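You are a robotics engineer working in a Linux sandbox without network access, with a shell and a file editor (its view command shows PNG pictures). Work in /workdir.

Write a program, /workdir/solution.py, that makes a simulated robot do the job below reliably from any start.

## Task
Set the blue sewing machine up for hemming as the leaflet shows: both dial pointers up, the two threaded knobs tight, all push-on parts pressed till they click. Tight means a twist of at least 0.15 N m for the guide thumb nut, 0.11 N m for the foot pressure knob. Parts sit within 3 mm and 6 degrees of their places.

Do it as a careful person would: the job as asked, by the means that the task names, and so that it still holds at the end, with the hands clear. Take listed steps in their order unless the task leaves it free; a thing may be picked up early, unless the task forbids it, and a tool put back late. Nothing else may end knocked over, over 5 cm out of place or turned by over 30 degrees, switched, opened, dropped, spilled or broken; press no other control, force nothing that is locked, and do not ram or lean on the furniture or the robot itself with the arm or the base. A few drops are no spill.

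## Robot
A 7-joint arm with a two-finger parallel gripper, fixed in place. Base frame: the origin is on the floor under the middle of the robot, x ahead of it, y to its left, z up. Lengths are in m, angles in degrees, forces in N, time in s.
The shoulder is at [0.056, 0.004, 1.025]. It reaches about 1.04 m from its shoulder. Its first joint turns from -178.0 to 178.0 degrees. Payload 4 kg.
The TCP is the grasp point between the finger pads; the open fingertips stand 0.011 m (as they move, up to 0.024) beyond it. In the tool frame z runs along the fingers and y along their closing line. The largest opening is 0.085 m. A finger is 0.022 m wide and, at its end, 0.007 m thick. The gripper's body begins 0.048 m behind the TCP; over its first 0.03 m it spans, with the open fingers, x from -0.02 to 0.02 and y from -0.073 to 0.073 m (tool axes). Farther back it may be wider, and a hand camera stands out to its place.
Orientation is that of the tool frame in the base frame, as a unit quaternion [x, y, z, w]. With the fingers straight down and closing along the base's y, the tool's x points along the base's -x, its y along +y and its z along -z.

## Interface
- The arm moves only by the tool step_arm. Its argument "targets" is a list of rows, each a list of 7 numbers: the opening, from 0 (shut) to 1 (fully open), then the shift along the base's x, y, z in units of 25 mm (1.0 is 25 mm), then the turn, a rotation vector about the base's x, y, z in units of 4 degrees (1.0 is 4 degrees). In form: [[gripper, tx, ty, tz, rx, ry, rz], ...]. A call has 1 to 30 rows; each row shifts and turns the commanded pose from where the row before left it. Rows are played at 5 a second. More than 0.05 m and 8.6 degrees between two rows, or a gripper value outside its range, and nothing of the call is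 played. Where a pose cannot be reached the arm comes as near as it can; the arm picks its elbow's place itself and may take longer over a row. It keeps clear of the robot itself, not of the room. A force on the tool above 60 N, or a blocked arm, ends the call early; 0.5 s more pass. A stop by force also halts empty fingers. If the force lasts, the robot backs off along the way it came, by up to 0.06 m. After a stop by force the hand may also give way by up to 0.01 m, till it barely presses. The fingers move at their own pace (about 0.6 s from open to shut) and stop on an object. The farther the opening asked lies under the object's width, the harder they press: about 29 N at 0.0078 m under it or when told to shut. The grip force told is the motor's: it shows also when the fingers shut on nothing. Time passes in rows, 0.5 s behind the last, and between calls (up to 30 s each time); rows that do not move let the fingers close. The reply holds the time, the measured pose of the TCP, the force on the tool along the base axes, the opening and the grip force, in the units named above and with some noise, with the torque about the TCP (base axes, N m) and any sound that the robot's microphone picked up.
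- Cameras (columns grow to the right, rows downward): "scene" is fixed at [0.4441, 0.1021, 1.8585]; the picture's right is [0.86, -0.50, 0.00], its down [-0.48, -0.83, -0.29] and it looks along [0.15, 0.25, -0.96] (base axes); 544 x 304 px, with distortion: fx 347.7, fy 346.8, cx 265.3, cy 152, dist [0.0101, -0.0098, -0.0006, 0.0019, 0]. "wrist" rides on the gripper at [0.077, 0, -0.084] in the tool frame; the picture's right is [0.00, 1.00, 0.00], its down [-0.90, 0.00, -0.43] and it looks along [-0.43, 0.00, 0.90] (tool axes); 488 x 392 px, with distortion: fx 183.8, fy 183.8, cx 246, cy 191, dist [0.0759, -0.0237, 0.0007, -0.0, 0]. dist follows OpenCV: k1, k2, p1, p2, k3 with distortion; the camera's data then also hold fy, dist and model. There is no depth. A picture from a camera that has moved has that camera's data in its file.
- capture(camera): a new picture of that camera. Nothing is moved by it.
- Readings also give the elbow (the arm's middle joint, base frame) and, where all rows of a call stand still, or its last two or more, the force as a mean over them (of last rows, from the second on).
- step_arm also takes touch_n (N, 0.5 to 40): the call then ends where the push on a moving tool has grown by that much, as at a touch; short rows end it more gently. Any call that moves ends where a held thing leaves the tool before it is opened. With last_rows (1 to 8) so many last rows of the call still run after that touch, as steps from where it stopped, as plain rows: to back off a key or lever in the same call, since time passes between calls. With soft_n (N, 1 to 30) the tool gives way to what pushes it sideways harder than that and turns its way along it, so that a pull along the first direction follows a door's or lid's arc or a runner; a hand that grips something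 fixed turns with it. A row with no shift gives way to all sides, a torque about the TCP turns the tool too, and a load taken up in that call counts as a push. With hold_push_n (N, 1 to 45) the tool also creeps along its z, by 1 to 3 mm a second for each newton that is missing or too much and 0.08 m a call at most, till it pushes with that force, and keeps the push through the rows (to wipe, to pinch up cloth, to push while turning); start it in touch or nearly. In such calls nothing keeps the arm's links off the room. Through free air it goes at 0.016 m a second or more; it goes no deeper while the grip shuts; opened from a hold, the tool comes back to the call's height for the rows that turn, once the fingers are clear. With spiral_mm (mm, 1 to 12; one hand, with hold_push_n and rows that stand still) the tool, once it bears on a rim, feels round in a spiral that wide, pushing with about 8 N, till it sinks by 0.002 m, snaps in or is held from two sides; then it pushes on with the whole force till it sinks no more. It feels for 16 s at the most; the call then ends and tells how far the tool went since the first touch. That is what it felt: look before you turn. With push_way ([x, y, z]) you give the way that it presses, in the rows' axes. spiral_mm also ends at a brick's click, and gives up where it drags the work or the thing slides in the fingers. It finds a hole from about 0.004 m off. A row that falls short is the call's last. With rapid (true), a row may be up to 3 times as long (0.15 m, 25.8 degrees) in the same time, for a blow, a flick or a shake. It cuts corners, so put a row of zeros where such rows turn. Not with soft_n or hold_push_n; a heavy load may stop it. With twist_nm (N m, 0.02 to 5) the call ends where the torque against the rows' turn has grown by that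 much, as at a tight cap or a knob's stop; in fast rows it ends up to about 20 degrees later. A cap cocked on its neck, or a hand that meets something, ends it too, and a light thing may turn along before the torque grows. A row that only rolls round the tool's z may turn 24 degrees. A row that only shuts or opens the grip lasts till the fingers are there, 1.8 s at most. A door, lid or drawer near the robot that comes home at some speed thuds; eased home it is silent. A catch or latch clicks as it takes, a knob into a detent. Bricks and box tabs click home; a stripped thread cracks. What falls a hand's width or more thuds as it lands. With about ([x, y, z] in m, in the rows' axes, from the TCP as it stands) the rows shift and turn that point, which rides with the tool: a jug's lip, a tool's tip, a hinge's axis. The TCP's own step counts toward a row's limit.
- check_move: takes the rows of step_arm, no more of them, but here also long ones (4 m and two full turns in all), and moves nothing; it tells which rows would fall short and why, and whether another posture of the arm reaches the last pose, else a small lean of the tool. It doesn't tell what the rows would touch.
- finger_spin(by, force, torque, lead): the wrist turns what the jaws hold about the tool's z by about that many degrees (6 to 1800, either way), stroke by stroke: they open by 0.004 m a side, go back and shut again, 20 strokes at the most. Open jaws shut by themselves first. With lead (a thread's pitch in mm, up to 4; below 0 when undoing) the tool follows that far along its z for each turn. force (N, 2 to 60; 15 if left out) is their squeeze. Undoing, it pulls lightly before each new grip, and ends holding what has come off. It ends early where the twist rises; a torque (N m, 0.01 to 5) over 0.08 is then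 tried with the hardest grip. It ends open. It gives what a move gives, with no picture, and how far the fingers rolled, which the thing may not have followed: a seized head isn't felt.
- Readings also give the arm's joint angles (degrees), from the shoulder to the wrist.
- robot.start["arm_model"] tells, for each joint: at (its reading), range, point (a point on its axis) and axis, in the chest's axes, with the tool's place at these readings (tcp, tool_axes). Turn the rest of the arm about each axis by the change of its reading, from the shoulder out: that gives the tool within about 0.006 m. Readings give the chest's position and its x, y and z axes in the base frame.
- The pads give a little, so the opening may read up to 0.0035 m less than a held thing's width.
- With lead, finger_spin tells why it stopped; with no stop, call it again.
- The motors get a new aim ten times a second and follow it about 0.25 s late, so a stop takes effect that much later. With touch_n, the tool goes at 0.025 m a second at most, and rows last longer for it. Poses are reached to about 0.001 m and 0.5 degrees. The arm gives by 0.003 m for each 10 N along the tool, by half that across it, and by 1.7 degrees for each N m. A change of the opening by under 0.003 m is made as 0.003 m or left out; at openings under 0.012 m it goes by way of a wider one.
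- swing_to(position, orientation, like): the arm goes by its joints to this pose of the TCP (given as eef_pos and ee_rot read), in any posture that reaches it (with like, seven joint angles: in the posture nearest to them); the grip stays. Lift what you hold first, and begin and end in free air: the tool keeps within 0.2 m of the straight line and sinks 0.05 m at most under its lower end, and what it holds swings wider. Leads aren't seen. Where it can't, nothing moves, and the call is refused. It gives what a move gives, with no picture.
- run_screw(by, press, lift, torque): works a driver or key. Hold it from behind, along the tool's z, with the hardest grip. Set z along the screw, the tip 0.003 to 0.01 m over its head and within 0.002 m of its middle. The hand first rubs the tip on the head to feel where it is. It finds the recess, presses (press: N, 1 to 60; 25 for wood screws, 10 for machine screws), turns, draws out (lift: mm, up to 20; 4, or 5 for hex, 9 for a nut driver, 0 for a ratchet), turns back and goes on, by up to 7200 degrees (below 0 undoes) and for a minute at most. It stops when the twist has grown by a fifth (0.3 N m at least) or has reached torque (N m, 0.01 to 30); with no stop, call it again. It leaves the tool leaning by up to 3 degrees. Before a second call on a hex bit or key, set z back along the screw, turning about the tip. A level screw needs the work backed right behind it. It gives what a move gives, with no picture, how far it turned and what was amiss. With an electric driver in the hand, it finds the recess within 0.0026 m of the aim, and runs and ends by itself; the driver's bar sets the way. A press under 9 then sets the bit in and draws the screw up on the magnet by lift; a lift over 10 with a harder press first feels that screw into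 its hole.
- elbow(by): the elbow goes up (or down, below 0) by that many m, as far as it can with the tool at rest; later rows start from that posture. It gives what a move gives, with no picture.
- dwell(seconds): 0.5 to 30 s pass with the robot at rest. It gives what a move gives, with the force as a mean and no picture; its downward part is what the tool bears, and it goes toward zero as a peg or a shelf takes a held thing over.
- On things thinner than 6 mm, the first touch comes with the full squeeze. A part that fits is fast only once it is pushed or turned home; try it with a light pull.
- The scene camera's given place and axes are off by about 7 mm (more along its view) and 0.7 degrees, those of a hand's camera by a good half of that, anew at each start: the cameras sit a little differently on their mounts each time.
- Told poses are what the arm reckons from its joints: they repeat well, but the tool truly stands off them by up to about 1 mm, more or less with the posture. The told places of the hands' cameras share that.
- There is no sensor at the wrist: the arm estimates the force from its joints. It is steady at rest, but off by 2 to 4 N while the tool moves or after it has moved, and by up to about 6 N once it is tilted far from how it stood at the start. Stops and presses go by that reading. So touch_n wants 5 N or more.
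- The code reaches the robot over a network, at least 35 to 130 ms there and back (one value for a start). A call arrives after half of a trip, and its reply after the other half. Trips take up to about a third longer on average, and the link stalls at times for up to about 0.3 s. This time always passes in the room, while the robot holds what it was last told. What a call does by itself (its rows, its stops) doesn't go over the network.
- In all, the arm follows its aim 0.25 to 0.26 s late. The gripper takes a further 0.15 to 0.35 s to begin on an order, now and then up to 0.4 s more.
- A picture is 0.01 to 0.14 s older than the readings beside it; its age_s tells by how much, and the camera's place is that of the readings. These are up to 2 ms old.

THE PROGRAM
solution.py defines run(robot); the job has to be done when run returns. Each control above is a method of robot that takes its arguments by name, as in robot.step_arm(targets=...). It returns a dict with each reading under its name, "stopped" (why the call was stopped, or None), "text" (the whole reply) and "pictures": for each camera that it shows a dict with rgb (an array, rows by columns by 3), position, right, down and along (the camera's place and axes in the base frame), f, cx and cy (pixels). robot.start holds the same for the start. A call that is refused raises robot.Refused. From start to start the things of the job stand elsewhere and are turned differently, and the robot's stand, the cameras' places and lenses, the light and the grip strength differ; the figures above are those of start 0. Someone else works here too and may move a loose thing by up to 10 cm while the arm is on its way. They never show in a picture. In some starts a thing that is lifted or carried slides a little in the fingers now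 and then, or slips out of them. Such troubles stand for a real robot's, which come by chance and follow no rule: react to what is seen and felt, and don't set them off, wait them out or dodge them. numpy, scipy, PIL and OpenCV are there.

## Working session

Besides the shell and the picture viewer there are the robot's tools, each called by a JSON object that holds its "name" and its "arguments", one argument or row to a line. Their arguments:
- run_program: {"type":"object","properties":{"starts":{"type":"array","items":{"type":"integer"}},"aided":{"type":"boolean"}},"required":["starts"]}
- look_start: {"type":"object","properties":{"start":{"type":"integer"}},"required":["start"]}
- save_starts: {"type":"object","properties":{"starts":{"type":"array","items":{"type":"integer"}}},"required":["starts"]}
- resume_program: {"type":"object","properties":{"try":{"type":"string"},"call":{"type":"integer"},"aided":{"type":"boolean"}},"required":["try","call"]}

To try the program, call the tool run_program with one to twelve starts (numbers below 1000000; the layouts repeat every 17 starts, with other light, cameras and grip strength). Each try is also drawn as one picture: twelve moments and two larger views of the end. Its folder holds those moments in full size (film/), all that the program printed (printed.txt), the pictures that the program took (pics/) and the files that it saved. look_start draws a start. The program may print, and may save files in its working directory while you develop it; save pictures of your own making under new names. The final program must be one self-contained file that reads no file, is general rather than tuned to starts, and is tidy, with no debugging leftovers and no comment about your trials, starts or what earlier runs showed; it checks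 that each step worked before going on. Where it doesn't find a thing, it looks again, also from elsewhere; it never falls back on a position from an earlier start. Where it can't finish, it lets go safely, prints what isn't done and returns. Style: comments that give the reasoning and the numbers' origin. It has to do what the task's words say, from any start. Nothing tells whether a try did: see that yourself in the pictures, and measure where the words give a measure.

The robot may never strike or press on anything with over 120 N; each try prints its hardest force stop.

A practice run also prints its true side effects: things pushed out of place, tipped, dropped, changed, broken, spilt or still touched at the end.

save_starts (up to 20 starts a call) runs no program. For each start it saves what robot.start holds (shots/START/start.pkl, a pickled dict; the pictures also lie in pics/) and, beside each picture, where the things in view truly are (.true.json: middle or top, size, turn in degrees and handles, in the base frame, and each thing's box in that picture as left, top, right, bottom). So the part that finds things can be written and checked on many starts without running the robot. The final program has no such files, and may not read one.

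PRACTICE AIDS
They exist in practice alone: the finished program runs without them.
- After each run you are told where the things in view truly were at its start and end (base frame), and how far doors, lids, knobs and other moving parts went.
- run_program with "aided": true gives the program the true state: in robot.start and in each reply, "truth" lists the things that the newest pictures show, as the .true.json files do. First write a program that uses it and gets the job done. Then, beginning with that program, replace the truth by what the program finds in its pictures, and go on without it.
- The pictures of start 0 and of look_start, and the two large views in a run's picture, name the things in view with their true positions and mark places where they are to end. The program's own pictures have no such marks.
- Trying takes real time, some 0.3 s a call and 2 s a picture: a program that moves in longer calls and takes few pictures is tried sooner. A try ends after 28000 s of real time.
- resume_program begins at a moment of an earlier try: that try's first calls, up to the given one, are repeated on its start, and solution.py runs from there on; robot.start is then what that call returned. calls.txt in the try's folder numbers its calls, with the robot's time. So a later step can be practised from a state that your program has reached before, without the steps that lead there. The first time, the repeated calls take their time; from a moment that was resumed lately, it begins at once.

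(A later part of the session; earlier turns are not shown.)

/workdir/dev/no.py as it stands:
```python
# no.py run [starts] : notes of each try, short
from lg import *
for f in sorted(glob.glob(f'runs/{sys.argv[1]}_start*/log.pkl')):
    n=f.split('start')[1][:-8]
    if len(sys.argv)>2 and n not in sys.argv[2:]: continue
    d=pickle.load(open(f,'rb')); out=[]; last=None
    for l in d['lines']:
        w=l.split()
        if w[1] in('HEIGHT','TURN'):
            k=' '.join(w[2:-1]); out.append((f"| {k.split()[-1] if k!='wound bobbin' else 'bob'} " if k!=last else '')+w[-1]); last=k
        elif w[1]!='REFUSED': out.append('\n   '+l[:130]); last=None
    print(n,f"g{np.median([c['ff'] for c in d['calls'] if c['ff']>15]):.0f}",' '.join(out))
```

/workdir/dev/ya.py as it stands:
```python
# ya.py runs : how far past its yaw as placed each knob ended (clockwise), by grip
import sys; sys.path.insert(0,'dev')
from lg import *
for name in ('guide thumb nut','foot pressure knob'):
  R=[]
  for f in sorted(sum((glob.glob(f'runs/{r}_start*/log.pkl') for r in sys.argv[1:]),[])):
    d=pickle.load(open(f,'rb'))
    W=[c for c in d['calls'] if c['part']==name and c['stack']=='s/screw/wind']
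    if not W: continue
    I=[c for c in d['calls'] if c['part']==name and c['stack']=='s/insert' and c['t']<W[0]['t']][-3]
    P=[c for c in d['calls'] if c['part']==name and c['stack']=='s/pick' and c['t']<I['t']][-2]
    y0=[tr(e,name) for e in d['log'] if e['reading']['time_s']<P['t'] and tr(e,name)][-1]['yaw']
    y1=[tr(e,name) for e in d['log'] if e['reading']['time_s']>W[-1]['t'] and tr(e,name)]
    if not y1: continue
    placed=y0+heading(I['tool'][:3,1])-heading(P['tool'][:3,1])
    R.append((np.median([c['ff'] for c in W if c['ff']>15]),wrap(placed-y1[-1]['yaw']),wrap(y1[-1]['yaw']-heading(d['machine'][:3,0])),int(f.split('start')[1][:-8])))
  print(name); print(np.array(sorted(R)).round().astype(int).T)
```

{"name": "run_program", "arguments": {
  "starts": [75,76,77,78,79,80,81,85,87,88,90,91],
  "aided": true
}}

```text
start 75: the program ran to its end; ended at 1852 s after 1036 calls; force stops 0; side effects: none; picture: runs/043_start75/film.png
truly, at the start (base frame, m): bobbin case middle [0.484, 0.52, 0.747], turned 119.0 degrees; wound bobbin middle [0.162, 0.487, 0.746], turned 167.0 degrees; hem guide middle [0.203, 0.309, 0.748], turned 153.0 degrees; top cover middle [0.406, 0.183, 0.746], turned -45.0 degrees; spool felt middle [0.309, 0.464, 0.754], turned -38.0 degrees; hemming thread spool middle [0.71, 0.284, 0.768], turned 80.0 degrees; bare steel bobbin middle [0.493, 0.019, 0.746], turned -33.0 degrees; bobbin cover middle [0.257, 0.505, 0.758], turned -38.0 degrees; guide thumb nut middle [0.165, 0.565, 0.745], turned 51.0 degrees; stitch dial middle [0.63, 0.393, 0.749], turned 70.0 degrees; length dial middle [0.673, 0.202, 0.749], turned 150.0 degrees; small handwheel middle [0.532, 0.075, 0.751], turned 38.0 degrees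; foot pressure knob middle [0.61, 0.023, 0.749], turned -5.0 degrees; thread guide post middle [0.293, 0.559, 0.766], turned -38.0 degrees; tension wheel middle [0.608, 0.156, 0.747], turned 153.0 degrees; spool pin middle [0.348, 0.516, 0.791], turned -38.0 degrees
truly, at the end (base frame, m): hem guide middle [0.406, 0.306, 0.803], turned -45.0 degrees; top cover middle [0.513, 0.314, 0.951], turned -45.0 degrees; spool felt middle [0.531, 0.297, 0.963], turned 68.0 degrees; hemming thread spool middle [0.531, 0.297, 0.993], turned 79.0 degrees; bare steel bobbin middle [0.576, 0.251, 0.964], turned -33.0 degrees; bobbin cover middle [0.358, 0.358, 0.797], turned 135.0 degrees; guide thumb nut middle [0.407, 0.305, 0.803], turned 150.0 degrees; stitch dial middle [0.529, 0.222, 0.906], turned -45.0 degrees; length dial middle [0.529, 0.222, 0.838], turned -45.0 degrees; small handwheel middle [0.601, 0.222, 0.906], turned -135.0 degrees; foot pressure knob middle [0.411, 0.412, 0.954], turned 25.0 degrees; thread guide post middle [0.449, 0.378, 0.966], turned -38.0 degrees; tension wheel middle [0.482, 0.345, 0.965], turned 48.0 degrees; spool cap middle [0.531, 0.297, 1.029], turned -160.0 degrees
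The machine is set up.

start 76: the program ran to its end; ended at 1859 s after 1058 calls; force stops 0; side effects: none; picture: runs/043_start76/film.png
truly, at the start (base frame, m): wound bobbin middle [0.462, -0.387, 0.746], turned 131.0 degrees; hem guide middle [0.63, -0.437, 0.748], turned 10.0 degrees; top cover middle [0.245, -0.32, 0.746], turned -180.0 degrees; spool felt middle [0.465, -0.472, 0.754], turned -174.0 degrees; hemming thread spool middle [-0.017, -0.566, 0.768], turned -101.0 degrees; bare steel bobbin middle [0.037, -0.281, 0.746], turned -10.0 degrees; bobbin cover middle [0.53, -0.465, 0.758], turned -174.0 degrees; guide thumb nut middle [0.472, -0.24, 0.745], turned -114.0 degrees; stitch dial middle [0.066, -0.469, 0.749], turned -95.0 degrees; length dial middle [0.095, -0.657, 0.749], turned 30.0 degrees; small handwheel middle [-0.01, -0.49, 0.751], turned -103.0 degrees; foot pressure knob middle [0.038, -0.374, 0.749], turned -53.0 degrees; thread guide post middle [0.542, -0.529, 0.766], turned -174.0 degrees; tension wheel middle [0.26, -0.379, 0.747], turned -38.0 degrees; spool pin middle [0.473, -0.537, 0.791], turned -174.0 degrees; spool cap middle [0.199, -0.382, 0.747], turned 2.0 degrees
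truly, at the end (base frame, m): hem guide middle [0.28, -0.453, 0.803], turned -180.0 degrees; top cover middle [0.209, -0.535, 0.951], turned -180.0 degrees; spool felt middle [0.184, -0.535, 0.963], turned -69.0 degrees; hemming thread spool middle [0.185, -0.535, 0.993], turned 139.0 degrees; bare steel bobbin middle [0.12, -0.535, 0.964], turned 80.0 degrees; bobbin cover middle [0.35, -0.456, 0.797], turned 180.0 degrees; guide thumb nut middle [0.278, -0.454, 0.803], turned -63.0 degrees; stitch dial middle [0.132, -0.481, 0.906], turned -180.0 degrees; length dial middle [0.132, -0.481, 0.838], turned 180.0 degrees; small handwheel middle [0.082, -0.532, 0.906], turned 90.0 degrees; foot pressure knob middle [0.351, -0.532, 0.954], turned -142.0 degrees; thread guide post middle [0.3, -0.535, 0.966], turned -173.0 degrees; tension wheel middle [0.253, -0.535, 0.965], turned -113.0 degrees; spool cap middle [0.185, -0.535, 1.029], turned 93.0 degrees
small handwheel: it was not where it had been seen
The machine is set up.

start 77: the program ran to its end; ended at 1756 s after 965 calls; force stops 0; side effects: none; picture: runs/043_start77/film.png
truly, at the start (base frame, m): bobbin case middle [0.741, 0.134, 0.747], turned 91.0 degrees; wound bobbin middle [0.467, 0.485, 0.746], turned -142.0 degrees; hem guide middle [0.396, 0.387, 0.748], turned -65.0 degrees; top cover middle [0.426, 0.208, 0.746], turned -94.0 degrees; spool felt middle [0.547, 0.424, 0.754], turned -96.0 degrees; hemming thread spool middle [0.412, 0.045, 0.768], turned 12.0 degrees; bare steel bobbin middle [0.669, -0.02, 0.746], turned 42.0 degrees; bobbin cover middle [0.554, 0.49, 0.758], turned -96.0 degrees; guide thumb nut middle [0.35, 0.486, 0.745], turned 101.0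 degrees; stitch dial middle [0.333, 0.224, 0.749], turned -5.0 degrees; length dial middle [0.398, -0.049, 0.749], turned 168.0 degrees; small handwheel middle [0.592, -0.029, 0.751], turned 11.0 degrees; foot pressure knob middle [0.336, -0.022, 0.749], turned 171.0 degrees; thread guide post middle [0.619, 0.487, 0.766], turned -96.0 degrees; tension wheel middle [0.465, -0.111, 0.747], turned -144.0 degrees; spool pin middle [0.612, 0.418, 0.791], turned -96.0 degrees
truly, at the end (base frame, m): hem guide middle [0.504, 0.23, 0.803], turned -90.0 degrees; top cover middle [0.585, 0.159, 0.951], turned -90.0 degrees; hemming thread spool middle [0.585, 0.135, 0.993], turned 12.0 degrees; bare steel bobbin middle [0.585, 0.07, 0.964], turned -139.0 degrees; bobbin cover middle [0.506, 0.3, 0.797], turned -90.0 degrees; guide thumb nut middle [0.504, 0.228, 0.803], turned 153.0 degrees; stitch dial middle [0.531, 0.082, 0.906], turned -90.0 degrees; length dial middle [0.531, 0.082, 0.838], turned -90.0 degrees; small handwheel middle [0.582, 0.032, 0.906], turned 180.0 degrees; foot pressure knob middle [0.582, 0.301, 0.954], turned -84.0 degrees; thread guide post middle [0.585, 0.25, 0.966], turned -51.0 degrees; tension wheel middle [0.585, 0.203, 0.965], turned -131.0 degrees; spool cap middle [0.586, 0.135, 1.029], turned -165.0 degrees
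The machine is set up.

start 78: the program ran to its end; ended at 3121 s after 1820 calls; force stops 0; side effects: none; picture: runs/043_start78/film.png
truly, at the start (base frame, m): bobbin case middle [0.088, 0.564, 0.747], turned 23.0 degrees; wound bobbin middle [0.23, 0.834, 0.746], turned -99.0 degrees; hem guide middle [0.058, 0.742, 0.748], turned -74.0 degrees; top cover middle [0.264, 0.419, 0.746], turned -27.0 degrees; spool felt middle [0.199, 0.603, 0.754], turned -28.0 degrees; hemming thread spool middle [0.508, 0.606, 0.768], turned 4.0 degrees; bare steel bobbin middle [0.593, 0.442, 0.746], turned 121.0 degrees; bobbin cover middle [0.141, 0.634, 0.758], turned -28.0 degrees; guide thumb nut middle [0.125, 0.515, 0.745], turned -48.0 degrees; stitch dial middle [0.527, 0.388, 0.751], turned 138.0 degrees; length dial middle [0.44, 0.209, 0.749], turned -92.0 degrees; small handwheel middle [0.629, 0.378, 0.751], turned -67.0 degrees; foot pressure knob middle [0.424, 0.321, 0.749], turned -126.0 degrees; thread guide post middle [0.167, 0.694, 0.766], turned -28.0 degrees; tension wheel middle [0.601, 0.543, 0.747], turned -64.0 degrees; spool pin middle [0.229, 0.661, 0.791], turned -28.0 degrees
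truly, at the end (base frame, m): hem guide middle [0.335, 0.518, 0.803], turned -45.0 degrees; top cover middle [0.442, 0.526, 0.951], turned -45.0 degrees; spool felt middle [0.46, 0.509, 0.963], turned 17.0 degrees; hemming thread spool middle [0.58, 0.62, 0.756], turned 85.0 degrees; bare steel bobbin middle [0.506, 0.463, 0.964], turned -29.0 degrees; bobbin cover middle [0.287, 0.57, 0.797], turned -45.0 degrees; guide thumb nut middle [0.337, 0.518, 0.803], turned 4.0 degrees; stitch dial middle [0.458, 0.434, 0.906], turned -45.0 degrees; length dial middle [0.458, 0.434, 0.838], turned -45.0 degrees; small handwheel middle [0.53, 0.434, 0.906], turned -135.0 degrees; foot pressure knob middle [0.34, 0.624, 0.954], turned 85.0 degrees; thread guide post middle [0.378, 0.59, 0.966], turned -148.0 degrees; tension wheel middle [0.412, 0.557, 0.965], turned -139.0 degrees; spool pin middle [0.46, 0.509, 0.99], turned 2.0 degrees; spool cap middle [0.46, 0.509, 1.029], turned -137.0 degrees
hemming thread spool: it slipped out of the fingers
hemming thread spool: the hand cannot get at it
hemming thread spool: the hand cannot get at it
hemming thread spool: the hand cannot get at it
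hemming thread spool: the hand cannot get at it
hemming thread spool: the hand cannot get at it
hemming thread spool: the hand cannot get at it
SKIP hemming thread spool
The machine is set up.

start 79: the program ran to its end; ended at 1851 s after 1070 calls; force stops 0; side effects: none; picture: runs/043_start79/film.png
truly, at the start (base frame, m): bobbin case middle [0.502, 0.185, 0.747], turned 24.0 degrees; wound bobbin middle [0.542, 0.479, 0.746], turned -17.0 degrees; hem guide middle [0.239, 0.44, 0.748], turned 74.0 degrees; top cover middle [0.448, 0.119, 0.746], turned -41.0 degrees; spool felt middle [0.419, 0.448, 0.754], turned -46.0 degrees; hemming thread spool middle [0.708, 0.406, 0.768], turned 116.0 degrees; bare steel bobbin middle [0.803, 0.08, 0.746], turned -129.0 degrees; bobbin cover middle [0.373, 0.496, 0.758], turned -46.0 degrees; guide thumb nut middle [0.152, 0.362, 0.745], turned -32.0 degrees; stitch dial middle [0.698, -0.006, 0.749], turned -147.0 degrees; length dial middle [0.647, -0.067, 0.749], turned -76.0 degrees; small handwheel middle [0.676, 0.102, 0.751], turned -47.0 degrees; foot pressure knob middle [0.568, 0.104, 0.749], turned 47.0 degrees; thread guide post middle [0.416, 0.544, 0.766], turned -46.0 degrees; tension wheel middle [0.56, 0.008, 0.747], turned 48.0 degrees; spool pin middle [0.465, 0.494, 0.791], turned -46.0 degrees
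truly, at the end (base frame, m): hem guide middle [0.512, 0.271, 0.803], turned -45.0 degrees; top cover middle [0.619, 0.278, 0.951], turned -45.0 degrees; spool felt middle [0.637, 0.262, 0.963], turned 59.0 degrees; hemming thread spool middle [0.636, 0.262, 0.993], turned 101.0 degrees; bare steel bobbin middle [0.682, 0.215, 0.964], turned -145.0 degrees; bobbin cover middle [0.464, 0.322, 0.797], turned -45.0 degrees; guide thumb nut middle [0.513, 0.27, 0.803], turned 69.0 degrees; stitch dial middle [0.635, 0.186, 0.906], turned -45.0 degrees; length dial middle [0.635, 0.186, 0.838], turned -45.0 degrees; small handwheel middle [0.707, 0.187, 0.906], turned -135.0 degrees; foot pressure knob middle [0.517, 0.377, 0.954], turned -18.0 degrees; thread guide post middle [0.555, 0.343, 0.966], turned -46.0 degrees; tension wheel middle [0.588, 0.31, 0.965], turned 62.0 degrees; spool cap middle [0.636, 0.261, 1.029], turned 12.0 degrees
bobbin case: the fingers did not get hold of it
The machine is set up.

start 80: the program ran to its end; ended at 1901 s after 1069 calls; force stops 0; side effects: none; picture: runs/043_start80/film.png
truly, at the start (base frame, m): bobbin case middle [0.512, 0.524, 0.747], turned -163.0 degrees; wound bobbin middle [0.386, 0.307, 0.746], turned 92.0 degrees; hem guide middle [0.349, 0.405, 0.748], turned 92.0 degrees; top cover middle [0.348, 0.114, 0.746], turned -99.0 degrees; spool felt middle [0.574, 0.354, 0.754], turned -91.0 degrees; hemming thread spool middle [0.639, 0.176, 0.768], turned 81.0 degrees; bare steel bobbin middle [0.434, -0.144, 0.746], turned -4.0 degrees; bobbin cover middle [0.576, 0.42, 0.758], turned -91.0 degrees; guide thumb nut middle [0.468, 0.342, 0.745], turned 85.0 degrees; stitch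 dial middle [0.717, -0.101, 0.749], turned 57.0 degrees; length dial middle [0.346, -0.157, 0.749], turned 55.0 degrees; small handwheel middle [0.53, -0.081, 0.751], turned -56.0 degrees; foot pressure knob middle [0.338, 0.263, 0.749], turned -175.0 degrees; thread guide post middle [0.641, 0.424, 0.766], turned -91.0 degrees; tension wheel middle [0.408, -0.071, 0.747], turned 113.0 degrees; spool pin middle [0.639, 0.354, 0.791], turned -91.0 degrees
truly, at the end (base frame, m): hem guide middle [0.453, 0.18, 0.803], turned -90.0 degrees; top cover middle [0.535, 0.109, 0.951], turned -90.0 degrees; spool felt middle [0.535, 0.084, 0.963], turned 29.0 degrees; hemming thread spool middle [0.535, 0.085, 0.993], turned 141.0 degrees; bare steel bobbin middle [0.535, 0.02, 0.964], turned -4.0 degrees; bobbin cover middle [0.456, 0.25, 0.797], turned -90.0 degrees; guide thumb nut middle [0.454, 0.178, 0.803], turned 109.0 degrees; stitch dial middle [0.481, 0.032, 0.906], turned -90.0 degrees; length dial middle [0.481, 0.032, 0.838], turned -90.0 degrees; small handwheel middle [0.532, -0.018, 0.906], turned 180.0 degrees; foot pressure knob middle [0.532, 0.251, 0.954], turned -160.0 degrees; thread guide post middle [0.535, 0.2, 0.966], turned -92.0 degrees; tension wheel middle [0.535, 0.153, 0.965], turned -22.0 degrees; spool cap middle [0.535, 0.085, 1.029], turned 63.0 degrees
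guide thumb nut: it slipped out of the fingers
small handwheel: it slipped out of the fingers
The machine is set up.

start 81: the program ran to its end; ended at 1880 s after 1051 calls; force stops 0; side effects: none; picture: runs/043_start81/film.png
truly, at the start (base frame, m): bobbin case middle [0.395, 0.575, 0.747], turned 60.0 degrees; wound bobbin middle [0.436, 0.152, 0.746], turned 113.0 degrees; hem guide middle [0.213, 0.35, 0.748], turned 88.0 degrees; top cover middle [0.42, 0.078, 0.746], turned -48.0 degrees; spool felt middle [0.408, 0.331, 0.754], turned -45.0 degrees; hemming thread spool middle [0.609, -0.088, 0.768], turned -65.0 degrees; bare steel bobbin middle [0.647, -0.162, 0.746], turned 175.0 degrees; bobbin cover middle [0.362, 0.378, 0.758], turned -45.0 degrees; guide thumb nut middle [0.585, 0.485, 0.745], turned 74.0 degrees; stitch dial middle [0.669, -0.056, 0.749], turned -118.0 degrees; length dial middle [0.713, 0.013, 0.749], turned -155.0 degrees; small handwheel middle [0.774, 0.21, 0.751], turned -15.0 degrees; foot pressure knob middle [0.632, 0.358, 0.749], turned -21.0 degrees; thread guide post middle [0.405, 0.427, 0.766], turned -45.0 degrees; tension wheel middle [0.557, 0.035, 0.747], turned -15.0 degrees; spool pin middle [0.454, 0.378, 0.791], turned -45.0 degrees
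truly, at the end (base frame, m): hem guide middle [0.512, 0.2, 0.803], turned -45.0 degrees; top cover middle [0.62, 0.208, 0.951], turned -45.0 degrees; hemming thread spool middle [0.637, 0.191, 0.993], turned 146.0 degrees; bare steel bobbin middle [0.683, 0.145, 0.964], turned 175.0 degrees; bobbin cover middle [0.464, 0.252, 0.797], turned 135.0 degrees; guide thumb nut middle [0.513, 0.199, 0.803], turned 112.0 degrees; stitch dial middle [0.635, 0.116, 0.905], turned -45.0 degrees; length dial middle [0.635, 0.116, 0.838], turned -45.0 degrees; small handwheel middle [0.707, 0.116, 0.906], turned -135.0 degrees; foot pressure knob middle [0.517, 0.306, 0.954], turned 129.0 degrees; thread guide post middle [0.555, 0.272, 0.966], turned -45.0 degrees; tension wheel middle [0.588, 0.239, 0.965], turned -90.0 degrees; spool cap middle [0.636, 0.191, 1.029], turned -87.0 degrees; pin rack middle [0.401, 0.374, 0.749], turned -45.0 degrees
The machine is set up.

start 85: the program ran to its end; ended at 1970 s after 1099 calls; force stops 0; side effects: none; picture: runs/043_start85/film.png
truly, at the start (base frame, m): bobbin case middle [0.5, 0.193, 0.747], turned -52.0 degrees; wound bobbin middle [0.316, 0.232, 0.746], turned -114.0 degrees; hem guide middle [0.282, 0.324, 0.748], turned -43.0 degrees; top cover middle [0.442, 0.152, 0.746], turned -45.0 degrees; spool felt middle [0.361, 0.395, 0.754], turned -45.0 degrees; hemming thread spool middle [0.757, 0.159, 0.768], turned -158.0 degrees; bare steel bobbin middle [0.621, 0.072, 0.746], turned 153.0 degrees; bobbin cover middle [0.314, 0.442, 0.758], turned -45.0 degrees; stitch dial middle [0.649, 0.008, 0.749], turned -11.0 degrees; length dial middle [0.703, 0.099, 0.749], turned -109.0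 degrees; small handwheel middle [0.825, 0.207, 0.751], turned 77.0 degrees; foot pressure knob middle [0.366, 0.284, 0.749], turned -101.0 degrees; thread guide post middle [0.356, 0.491, 0.766], turned -45.0 degrees; tension wheel middle [0.35, 0.156, 0.747], turned 55.0 degrees; spool pin middle [0.406, 0.442, 0.791], turned -45.0 degrees; spool cap middle [0.704, 0.391, 0.747], turned 150.0 degrees
truly, at the end (base frame, m): hem guide middle [0.512, 0.271, 0.803], turned -45.0 degrees; top cover middle [0.619, 0.279, 0.951], turned -45.0 degrees; hemming thread spool middle [0.636, 0.262, 0.993], turned 101.0 degrees; bare steel bobbin middle [0.683, 0.216, 0.964], turned -29.0 degrees; bobbin cover middle [0.464, 0.322, 0.797], turned 135.0 degrees; guide thumb nut middle [0.513, 0.27, 0.803], turned 23.0 degrees; stitch dial middle [0.635, 0.186, 0.906], turned -45.0 degrees; length dial middle [0.635, 0.186, 0.838], turned -45.0 degrees; small handwheel middle [0.707, 0.187, 0.906], turned -135.0 degrees; foot pressure knob middle [0.517, 0.377, 0.954], turned 19.0 degrees; thread guide post middle [0.555, 0.343, 0.966], turned -44.0 degrees; tension wheel middle [0.588, 0.31, 0.965], turned -124.0 degrees; spool cap middle [0.636, 0.262, 1.029], turned -179.0 degrees
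The machine is set up.

start 87: the program ran to its end; ended at 1954 s after 1062 calls; force stops 0; side effects: none; picture: runs/043_start87/film.png
truly, at the start (base frame, m): bobbin case middle [0.676, -0.115, 0.747], turned 28.0 degrees; wound bobbin middle [0.265, -0.351, 0.746], turned 118.0 degrees; hem guide middle [0.536, -0.086, 0.748], turned -107.0 degrees; top cover middle [0.202, -0.288, 0.746], turned -133.0 degrees; spool felt middle [0.593, -0.306, 0.754], turned -113.0 degrees; hemming thread spool middle [0.288, -0.68, 0.768], turned -70.0 degrees; bare steel bobbin middle [0.191, -0.53, 0.746], turned -46.0 degrees; bobbin cover middle [0.619, -0.245, 0.758], turned -113.0 degrees; guide thumb nut middle [0.31, -0.15, 0.745], turned 120.0 degrees; stitch dial middle [0.279, -0.585, 0.749], turned -37.0 degrees; length dial middle [0.105, -0.58, 0.749], turned 4.0 degrees; small handwheel middle [0.483, -0.543, 0.751], turned -65.0 degrees; foot pressure knob middle [0.122, -0.492, 0.749], turned 117.0 degrees; thread guide post middle [0.681, -0.266, 0.766], turned -113.0 degrees; tension wheel middle [0.31, -0.296, 0.747], turned -70.0 degrees; spool pin middle [0.653, -0.331, 0.791], turned -113.0 degrees
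truly, at the end (base frame, m): hem guide middle [0.377, -0.336, 0.803], turned -135.0 degrees; top cover middle [0.384, -0.442, 0.951], turned -135.0 degrees; spool felt middle [0.368, -0.46, 0.963], turned -67.0 degrees; hemming thread spool middle [0.368, -0.461, 0.993], turned -70.0 degrees; bare steel bobbin middle [0.322, -0.506, 0.964], turned -136.0 degrees; bobbin cover middle [0.428, -0.287, 0.797], turned -135.0 degrees; guide thumb nut middle [0.376, -0.337, 0.803], turned -1.0 degrees; stitch dial middle [0.292, -0.459, 0.906], turned -135.0 degrees; length dial middle [0.292, -0.459, 0.838], turned -135.0 degrees; small handwheel middle [0.293, -0.53, 0.906], turned 135.0 degrees; foot pressure knob middle [0.483, -0.34, 0.954], turned 116.0 degrees; thread guide post middle [0.449, -0.378, 0.966], turned -113.0 degrees; tension wheel middle [0.416, -0.412, 0.965], turned 34.0 degrees; spool cap middle [0.368, -0.46, 1.029], turned -117.0 degrees
top cover: it slipped out of the fingers
The machine is set up.

start 88: the program ran to its end; ended at 1925 s after 1102 calls; force stops 0; side effects: none; picture: runs/043_start88/film.png
truly, at the start (base frame, m): bobbin case middle [0.31, 0.59, 0.747], turned 103.0 degrees; wound bobbin middle [0.671, 0.384, 0.746], turned -95.0 degrees; hem guide middle [0.247, 0.33, 0.748], turned -177.0 degrees; top cover middle [0.442, 0.152, 0.746], turned -45.0 degrees; spool felt middle [0.396, 0.41, 0.754], turned -25.0 degrees; hemming thread spool middle [0.576, 0.067, 0.768], turned -87.0 degrees; bare steel bobbin middle [0.584, 0.001, 0.746], turned 144.0 degrees; bobbin cover middle [0.336, 0.438, 0.758], turned -25.0 degrees; guide thumb nut middle [0.402, 0.103, 0.745], turned -134.0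 degrees; stitch dial middle [0.85, 0.134, 0.749], turned 105.0 degrees; length dial middle [0.693, 0.025, 0.749], turned -65.0 degrees; small handwheel middle [0.803, 0.308, 0.751], turned 106.0 degrees; foot pressure knob middle [0.375, 0.288, 0.749], turned -31.0 degrees; thread guide post middle [0.359, 0.499, 0.766], turned -25.0 degrees; tension wheel middle [0.735, 0.071, 0.747], turned -157.0 degrees; spool pin middle [0.423, 0.469, 0.791], turned -25.0 degrees
truly, at the end (base frame, m): hem guide middle [0.512, 0.271, 0.803], turned -45.0 degrees; top cover middle [0.62, 0.279, 0.951], turned -45.0 degrees; spool felt middle [0.637, 0.262, 0.963], turned 50.0 degrees; hemming thread spool middle [0.637, 0.261, 0.993], turned 34.0 degrees; bare steel bobbin middle [0.683, 0.216, 0.964], turned -36.0 degrees; bobbin cover middle [0.464, 0.322, 0.797], turned 135.0 degrees; guide thumb nut middle [0.513, 0.27, 0.803], turned 80.0 degrees; stitch dial middle [0.635, 0.186, 0.906], turned -45.0 degrees; length dial middle [0.635, 0.186, 0.838], turned -45.0 degrees; small handwheel middle [0.707, 0.187, 0.906], turned 45.0 degrees; foot pressure knob middle [0.517, 0.377, 0.954], turned 59.0 degrees; thread guide post middle [0.555, 0.343, 0.966], turned -25.0 degrees; tension wheel middle [0.588, 0.31, 0.965], turned 128.0 degrees; spool cap middle [0.636, 0.262, 1.029], turned 70.0 degrees
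hemming thread spool: it slipped out of the fingers
The machine is set up.

start 90: the program ran to its end; ended at 1971 s after 1125 calls; force stops 0; side effects: none; picture: runs/043_start90/film.png
truly, at the start (base frame, m): wound bobbin middle [0.784, -0.088, 0.746], turned -81.0 degrees; hem guide middle [0.563, 0.046, 0.748], turned -35.0 degrees; top cover middle [0.386, -0.063, 0.746], turned -122.0 degrees; hemming thread spool middle [0.394, -0.602, 0.768], turned 170.0 degrees; bare steel bobbin middle [0.229, -0.232, 0.746], turned 50.0 degrees; bobbin cover middle [0.696, -0.105, 0.758], turned -154.0 degrees; stitch dial middle [0.575, -0.37, 0.749], turned 71.0 degrees; length dial middle [0.154, -0.316, 0.749], turned -87.0 degrees; small handwheel middle [0.237, -0.457, 0.751], turned -140.0 degrees; foot pressure knob middle [0.498, -0.438, 0.749], turned 65.0 degrees; thread guide post middle [0.729, -0.161, 0.766], turned -154.0 degrees; tension wheel middle [0.257, -0.356, 0.747], turned 153.0 degrees; spool pin middle [0.666, -0.192, 0.791], turned -154.0 degrees; spool cap middle [0.303, -0.43, 0.747], turned 39.0 degrees
truly, at the end (base frame, m): hem guide middle [0.448, -0.194, 0.803], turned -135.0 degrees; top cover middle [0.455, -0.301, 0.951], turned -135.0 degrees; spool felt middle [0.439, -0.318, 0.963], turned -43.0 degrees; hemming thread spool middle [0.438, -0.318, 0.993], turned 170.0 degrees; bare steel bobbin middle [0.393, -0.364, 0.964], turned 167.0 degrees; bobbin cover middle [0.499, -0.146, 0.797], turned -135.0 degrees; guide thumb nut middle [0.447, -0.195, 0.803], turned -163.0 degrees; stitch dial middle [0.363, -0.317, 0.906], turned -135.0 degrees; length dial middle [0.363, -0.317, 0.838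], turned -135.0 degrees; small handwheel middle [0.363, -0.389, 0.906], turned -45.0 degrees; foot pressure knob middle [0.554, -0.199, 0.954], turned 95.0 degrees; thread guide post middle [0.52, -0.237, 0.966], turned -153.0 degrees; tension wheel middle [0.486, -0.27, 0.965], turned 138.0 degrees; spool cap middle [0.438, -0.318, 1.029], turned -80.0 degrees; leaflet middle [0.773, -0.477, 1.043], turned -135.0 degrees
guide thumb nut: the fingers met something above it
spool felt: it slipped out of the fingers
spool felt: it was not where it had been seen
The machine is set up.

start 91: the program ran to its end; ended at 3760 s after 2214 calls; force stops 0; side effects: none; picture: runs/043_start91/film.png
truly, at the start (base frame, m): bobbin case middle [0.274, 0.448, 0.747], turned 118.0 degrees; wound bobbin middle [0.681, 0.261, 0.746], turned -21.0 degrees; hem guide middle [0.431, 0.646, 0.748], turned 38.0 degrees; top cover middle [0.31, 0.237, 0.746], turned 80.0 degrees; spool felt middle [0.495, 0.468, 0.754], turned -108.0 degrees; hemming thread spool middle [0.69, 0.042, 0.768], turned 95.0 degrees; bare steel bobbin middle [0.587, 0.006, 0.746], turned -147.0 degrees; bobbin cover middle [0.515, 0.531, 0.758], turned -108.0 degrees; guide thumb nut middle [0.639, 0.342, 0.745], turned 153.0 degrees; stitch dial middle [0.486, 0.014, 0.749], turned 146.0 degrees; length dial middle [0.352, 0.029, 0.749], turned -136.0 degrees; small handwheel middle [0.437, -0.071, 0.751], turned -43.0 degrees; foot pressure knob middle [0.339, -0.036, 0.749], turned 170.0 degrees; thread guide post middle [0.578, 0.516, 0.766], turned -108.0 degrees; tension wheel middle [0.389, 0.148, 0.747], turned 107.0 degrees; spool pin middle [0.557, 0.449, 0.791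], turned -108.0 degrees
truly, at the end (base frame, m): hem guide middle [0.454, 0.279, 0.803], turned -90.0 degrees; top cover middle [0.535, 0.21, 0.951], turned -90.0 degrees; hemming thread spool middle [0.536, 0.185, 0.993], turned -56.0 degrees; bare steel bobbin middle [0.535, 0.12, 0.964], turned 61.0 degrees; bobbin cover middle [0.456, 0.35, 0.797], turned -90.0 degrees; guide thumb nut middle [0.454, 0.278, 0.803], turned -16.0 degrees; stitch dial middle [0.481, 0.133, 0.906], turned -90.0 degrees; length dial middle [0.481, 0.133, 0.838], turned -90.0 degrees; small handwheel middle [0.532, 0.082, 0.906], turned -180.0 degrees; foot pressure knob middle [0.532, 0.351, 0.954], turned -62.0 degrees; tension wheel middle [0.535, 0.253, 0.965], turned 16.0 degrees; spool cap middle [0.536, 0.185, 1.029], turned 48.0 degrees; leaflet middle [0.884, 0.31, 1.043], turned -90.0 degrees
hem guide: it slipped out of the fingers
thread guide post: it slipped out of the fingers
thread guide post: the hand cannot get at it
thread guide post: the hand cannot get at it
thread guide post: the hand cannot get at it
thread guide post: the hand cannot get at it
thread guide post: the fingers did not get hold of it
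thread guide post: the fingers did not get hold of it
thread guide post: the hand cannot get at it
FAILED thread guide post
The machine is set up.
```

```bash
cd /workdir; export OMP_NUM_THREADS=1 OPENBLAS_NUM_THREADS=1; cat /tmp/dryA.txt /tmp/dryB.txt | grep -c "set up"; grep -v "set up" /tmp/dryA.txt /tmp/dryB.txt | grep -v "=> 17"; python3 dev/ya.py 043; python3 dev/no.py 043 78 91 | cut -c1-220
```

```text
17
guide thumb nut
[[  26   30   33   36   36   38   38   39   41   42   44   44]
 [  15   19   23   25   23   19   21   21   24   22   26   23]
 [ 134   74   49   68 -161  114  -28 -165  117  157  125 -117]
 [  87   91   78   85   80   79   90   75   76   81   88   77]]
foot pressure knob
[[  26   30   33   36   36   38   38   39   41   42   44   44]
 [   1   -8    0    0    0  -10    0    0   -1    0    0    0]
 [-109   28  130   64  -70   27 -130   70   38  174    6  104]
 [  87   91   78   85   80   79   90   75   76   81   77   88]]
78 g32 | case 0.0 | bob -0.1 | guide -0.2 | nut 6.1 -0.0 -0.1 | dial 0.3 | dial 0.0 | cover -0.5 | knob 6.3 0.1 -0.0 
   1737 TROUBLE hemming thread spool it slipped out of the fingers 
   1769 SIGHT hemming thread spool 4 [ 30 164  15] t90 s0.72 | [ 71 -23 220] t90 s0.19 
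   1769 ACCEPT hemming thread spool [ 30 164  15] t90 s0.73 truth (array([ 29, 164,  17]), 90) 
   1769 TROUBLE hemming thread spool the hand cannot get at it 
   1812 SIGHT hemming thread spool 4 [ 30 164  15] t90 s0.74 | [ 51 -21 245] t0 s0.22 
   1851 SIGHT hemming thread spool 4 [ 30 164  15] t90 s0.69 | [ 29 143  15] t90 s0.13 
   1851 ACCEPT hemming thread spool [ 30 164  15] t90 s0.71 truth (array([ 29, 164,  17]), 90) 
   1851 TROUBLE hemming thread spool the hand cannot get at it 
   1882 SIGHT hemming thread spool 4 [ 30 164  15] t90 s0.71 | [ 70 -15 220] t90 s0.26 
   1915 SIGHT hemming thread spool 4 [ 30 164  15] t90 s0.70 | [ 29 143  15] t90 s0.15 
   1915 ACCEPT hemming thread spool [ 30 164  15] t90 s0.70 truth (array([ 29, 164,  17]), 90) 
   1915 TROUBLE hemming thread spool the hand cannot get at it 
   1945 SIGHT hemming thread spool 4 [ 30 164  15] t90 s0.71 | [ 59  -9 220] t90 s0.19 
   1978 SIGHT hemming thread spool 4 [ 30 164  15] t90 s0.68 | [ 29 143  15] t90 s0.14 
   2008 SIGHT hemming thread spool 4 [ 54  -1 232] t90 s0.11 
   2120 SIGHT hemming thread spool 15 [ 30 164  15] t90 s0.68 | [ 59  -9 220] t90 s0.19 
   2180 SIGHT hemming thread spool 4 [ 77  -9 220] t90 s0.07 | [ 48 -14 245] t0 s0.04 
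   2180 ACCEPT hemming thread spool [ 30 164  15] t90 s0.69 truth (array([ 29, 164,  17]), 90) 
   2180 TROUBLE hemming thread spool the hand cannot get at it 
   2218 SIGHT hemming thread spool 4 [ 30 164  15] t90 s0.72 | [ 71 -23 220] t90 s0.19 
   2258 SIGHT hemming thread spool 4 [ 30 164  15] t90 s0.71 | [ 29 143  15] t90 s0.14 
   2281 SIGHT hemming thread spool 4 [ 85 -17 220] t90 s0.20 | [ 61 -17 232] t90 s0.07 
   2319 SIGHT hemming thread spool 4 [ 44 -42 233] t0 s0.00 
   2445 SIGHT hemming thread spool 15 [ 30 164  15] t90 s0.68 | [ 70 -23 220] t90 s0.19 
   2497 SIGHT hemming thread spool 4 [ 83 -14 220] t90 s0.18 | [ 64 -26 245] t0 s0.06 
   2534 SIGHT hemming thread spool 4 [-159  -37   70] t90 s0.21 | [-138  -39   70] t90 s0.17 
   2534 ACCEPT hemming thread spool [ 30 164  15] t90 s0.71 truth (array([ 29, 164,  17]), 90) 
   2534 TROUBLE hemming thread spool the hand cannot get at it 
   2572 SIGHT hemming thread spool 4 [ 31 164  15] t90 s0.73 | [ 59  -9 220] t90 s0.20 
   2606 SIGHT hemming thread spool 4 [ 30 164  15] t90 s0.70 | [ 28 143  15] t90 s0.14 
   2631 SIGHT hemming thread spool 4 [ 70   0 220] t90 s0.12 | [ 48 -13 233] t0 s0.03 
   2756 SIGHT hemming thread spool 15 [ 30 164  15] t90 s0.66 | [-12  -8 232] t90 s0.18 
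   2815 SIGHT hemming thread spool 4 [ -9   0 232] t90 s0.17 
   2815 ACCEPT hemming thread spool [ 30 164  15] t90 s0.71 truth (array([ 29, 164,  17]), 90) 
   2815 TROUBLE hemming thread spool the hand cannot get at it 
   2859 SIGHT hemming thread spool 4 [ 58 -23 220] t90 s0.17 | [ 30 164  15] t90 s0.68 
   2889 SIGHT hemming thread spool 4 [ 56 -17 232] t90 s0.08 
   3008 SIGHT hemming thread spool 15 [ 56  -9 220] t90 s0.20 | [ 58 -44 220] t90 s0.21 
   3053 SIGHT hemming thread spool 4 [ 74 -40 233] t0 s0.03 | [ 43 -40 233] t0 s0.00 
   3074 SIGHT hemming thread spool 4 [ 45 -42 233] t0 s0.00 
   3074 TROUBLE hemming thread spool it was not found
91 g30 | case -0.1 | bob -0.2 
   420 TROUBLE hem guide it slipped out of the fingers 
   445 SIGHT hem guide 4 [-421 -116    8] t0 s0.78 | [-406 -140    8] t0 s0.33 
   445 ACCEPT hem guide [-421 -116    8] t0 s0.78 truth (array([-421, -118,    8]), 0) | guide -0.1 | nut 6.1 0.2 0.0 | dial -2.2 | dial 0.2 | cover -0.0 | knob 6.2 0.1 0.4 
   1578 TROUBLE thread guide post it slipped out of the fingers 
   1615 SIGHT thread guide post 4 [-135   67    8] t90 s0.53 | [-92   2 226] t0 s0.30 
   1649 SIGHT thread guide post 4 [-136   67    8] t90 s0.57 | [-150   51   27] t0 s0.15 
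   1649 ACCEPT thread guide post [-136   67    8] t90 s0.56 truth (array([-135,   66,    8]), 90) 
   1649 TROUBLE thread guide post the hand cannot get at it 
   1686 SIGHT thread guide post 4 [-135   67    8] t90 s0.64 | [-41 -87  63] t90 s0.22 
   1722 SIGHT thread guide post 4 [-135   67    8] t90 s0.56 | [-151   50   27] t0 s0.17 
   1746 SIGHT thread guide post 4 [-52 -84  63] t90 s0.13 
   1766 SIGHT thread guide post 4 [-93   1 226] t0 s0.18 
   1886 SIGHT thread guide post 15 [-135   67    8] t90 s0.58 | [ 47 -46 225] t90 s0.21 
   1922 SIGHT thread guide post 4 [ 61 -36 213] t90 s0.16 | [ 47 -53  63] t90 s0.13 
   1922 ACCEPT thread guide post [-135   67    8] t90 s0.59 truth (array([-135,   66,    8]), 90) 
   1922 TROUBLE thread guide post the hand cannot get at it 
   1964 SIGHT thread guide post 4 [-145   63    8] t90 s0.41 | [-119   60    8] t90 s0.26 
   2005 SIGHT thread guide post 4 [-145   63    8] t90 s0.35 
   2036 SIGHT thread guide post 4 [-135   67    8] t90 s0.56 | [-111   60    8] t90 s0.17 
   2064 SIGHT thread guide post 4 [-43 -91  63] t90 s0.11 | [-54 -71  63] t90 s0.10 
   2187 SIGHT thread guide post 15 [-147   63    8] t90 s0.36 | [ 52 -38 213] t90 s0.27 
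   2230 SIGHT thread guide post 4 [ 56 -41 213] t90 s0.20 
   2230 ACCEPT thread guide post [-145   63    8] t90 s0.37 truth (array([-135,   66,    8]), 90) 
   2230 TROUBLE thread guide post the hand cannot get at it 
   2275 SIGHT thread guide post 4 [-129   78   27] t0 s0.32 | [-41 -70  63] t90 s0.23 
   2316 SIGHT thread guide post 4 [-145   63    8] t90 s0.39 | [-120   73    8] t90 s0.20 
   2345 SIGHT thread guide post 4 [-54 -87  63] t90 s0.16 
   2377 SIGHT thread guide post 4 [-116   60    8] t90 s0.22 
   2498 SIGHT thread guide post 15 [-134   68    8] t90 s0.27 | [ 46 -38 225] t90 s0.21 
   2529 SIGHT thread guide post 4 [ 54 -41 213] t90 s0.21 | [ 36 -31 213] t90 s0.09 
   2557 SIGHT thread guide post 4 [106 -50  63] t90 s0.08 | [ 83 -59  63] t90 s0.06 
   2557 ACCEPT thread guide post [-145   63    8] t90 s0.37 truth (array([-135,   66,    8]), 90) 
   2557 TROUBLE thread guide post the hand cannot get at it 
   2600 SIGHT thread guide post 4 [-52 -71  63] t90 s0.31 | [-141   59   27] t0 s0.31 
   2630 SIGHT thread guide post 4 [-38 -76  63] t90 s0.11 
   2661 SIGHT thread guide post 4 [-135   67    8] t90 s0.56 | [-150   50   27] t0 s0.16 
   2683 SIGHT thread guide post 4 [-93   2 226] t0 s0.17 
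   2809 SIGHT thread guide post 15 [-132   68    8] t90 s0.31 | [-92   3 226] t0 s0.24 
   2855 SIGHT thread guide post 4 [ 58 -41 213] t90 s0.22 | [ 40 -29 225] t90 s0.10 
   2855 ACCEPT thread guide post [ 58 -41 213] t90 s0.21 truth (array([-135,   66,    8]), 90) 
   2855 MOVE thread guide post 
   2907 TROUBLE thread guide post the fingers did not get hold of it 
   2948 SIGHT thread guide post 4 [ 46 -38 225] t90 s0.23 | [-39 -63 213] t90 s0.23 
   2969 SIGHT thread guide post 4 [ 56 -39 225] t90 s0.13 
   2990 SIGHT thread guide post 4  
   3007 SIGHT thread guide post 4 [-93 -85  63] t90 s0.12 
   3130 SIGHT thread guide post 15 [-134   68    8] t90 s0.28 | [ 46 -38 225] t90 s0.24 
   3170 SIGHT thread guide post 4 [-120   73    8] t90 s0.20 | [-146   63    8] t90 s0.39 
   3187 SIGHT thread guide post 4 [-93   2 226] t0 s0.18 
   3187 ACCEPT thread guide post [-120   73    8] t90 s0.23 truth (array([-135,   66,    8]), 90) 
   3187 MOVE thread guide post 
   3221 TROUBLE thread guide post the fingers did not get hold of it 
   3271 SIGHT thread guide post 4 [-125   55    8] t90 s0.33 | [-93  57   8] t90 s0.23 
   3320 SIGHT thread guide post 4 [-126   55    8] t90 s0.45 
   3344 SIGHT thread guide post 4 [-110   58    8] t90 s0.19 
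   3376 SIGHT thread guide post 4 [-126   55    8] t90 s0.57 | [-103   61    8] t90 s0.14 
   3376 ACCEPT thread guide post [-126   55    8] t90 s0.46 truth (array([-126,   54,    8]), 90) 
   3376 TROUBLE thread guide post the hand cannot get at it
```

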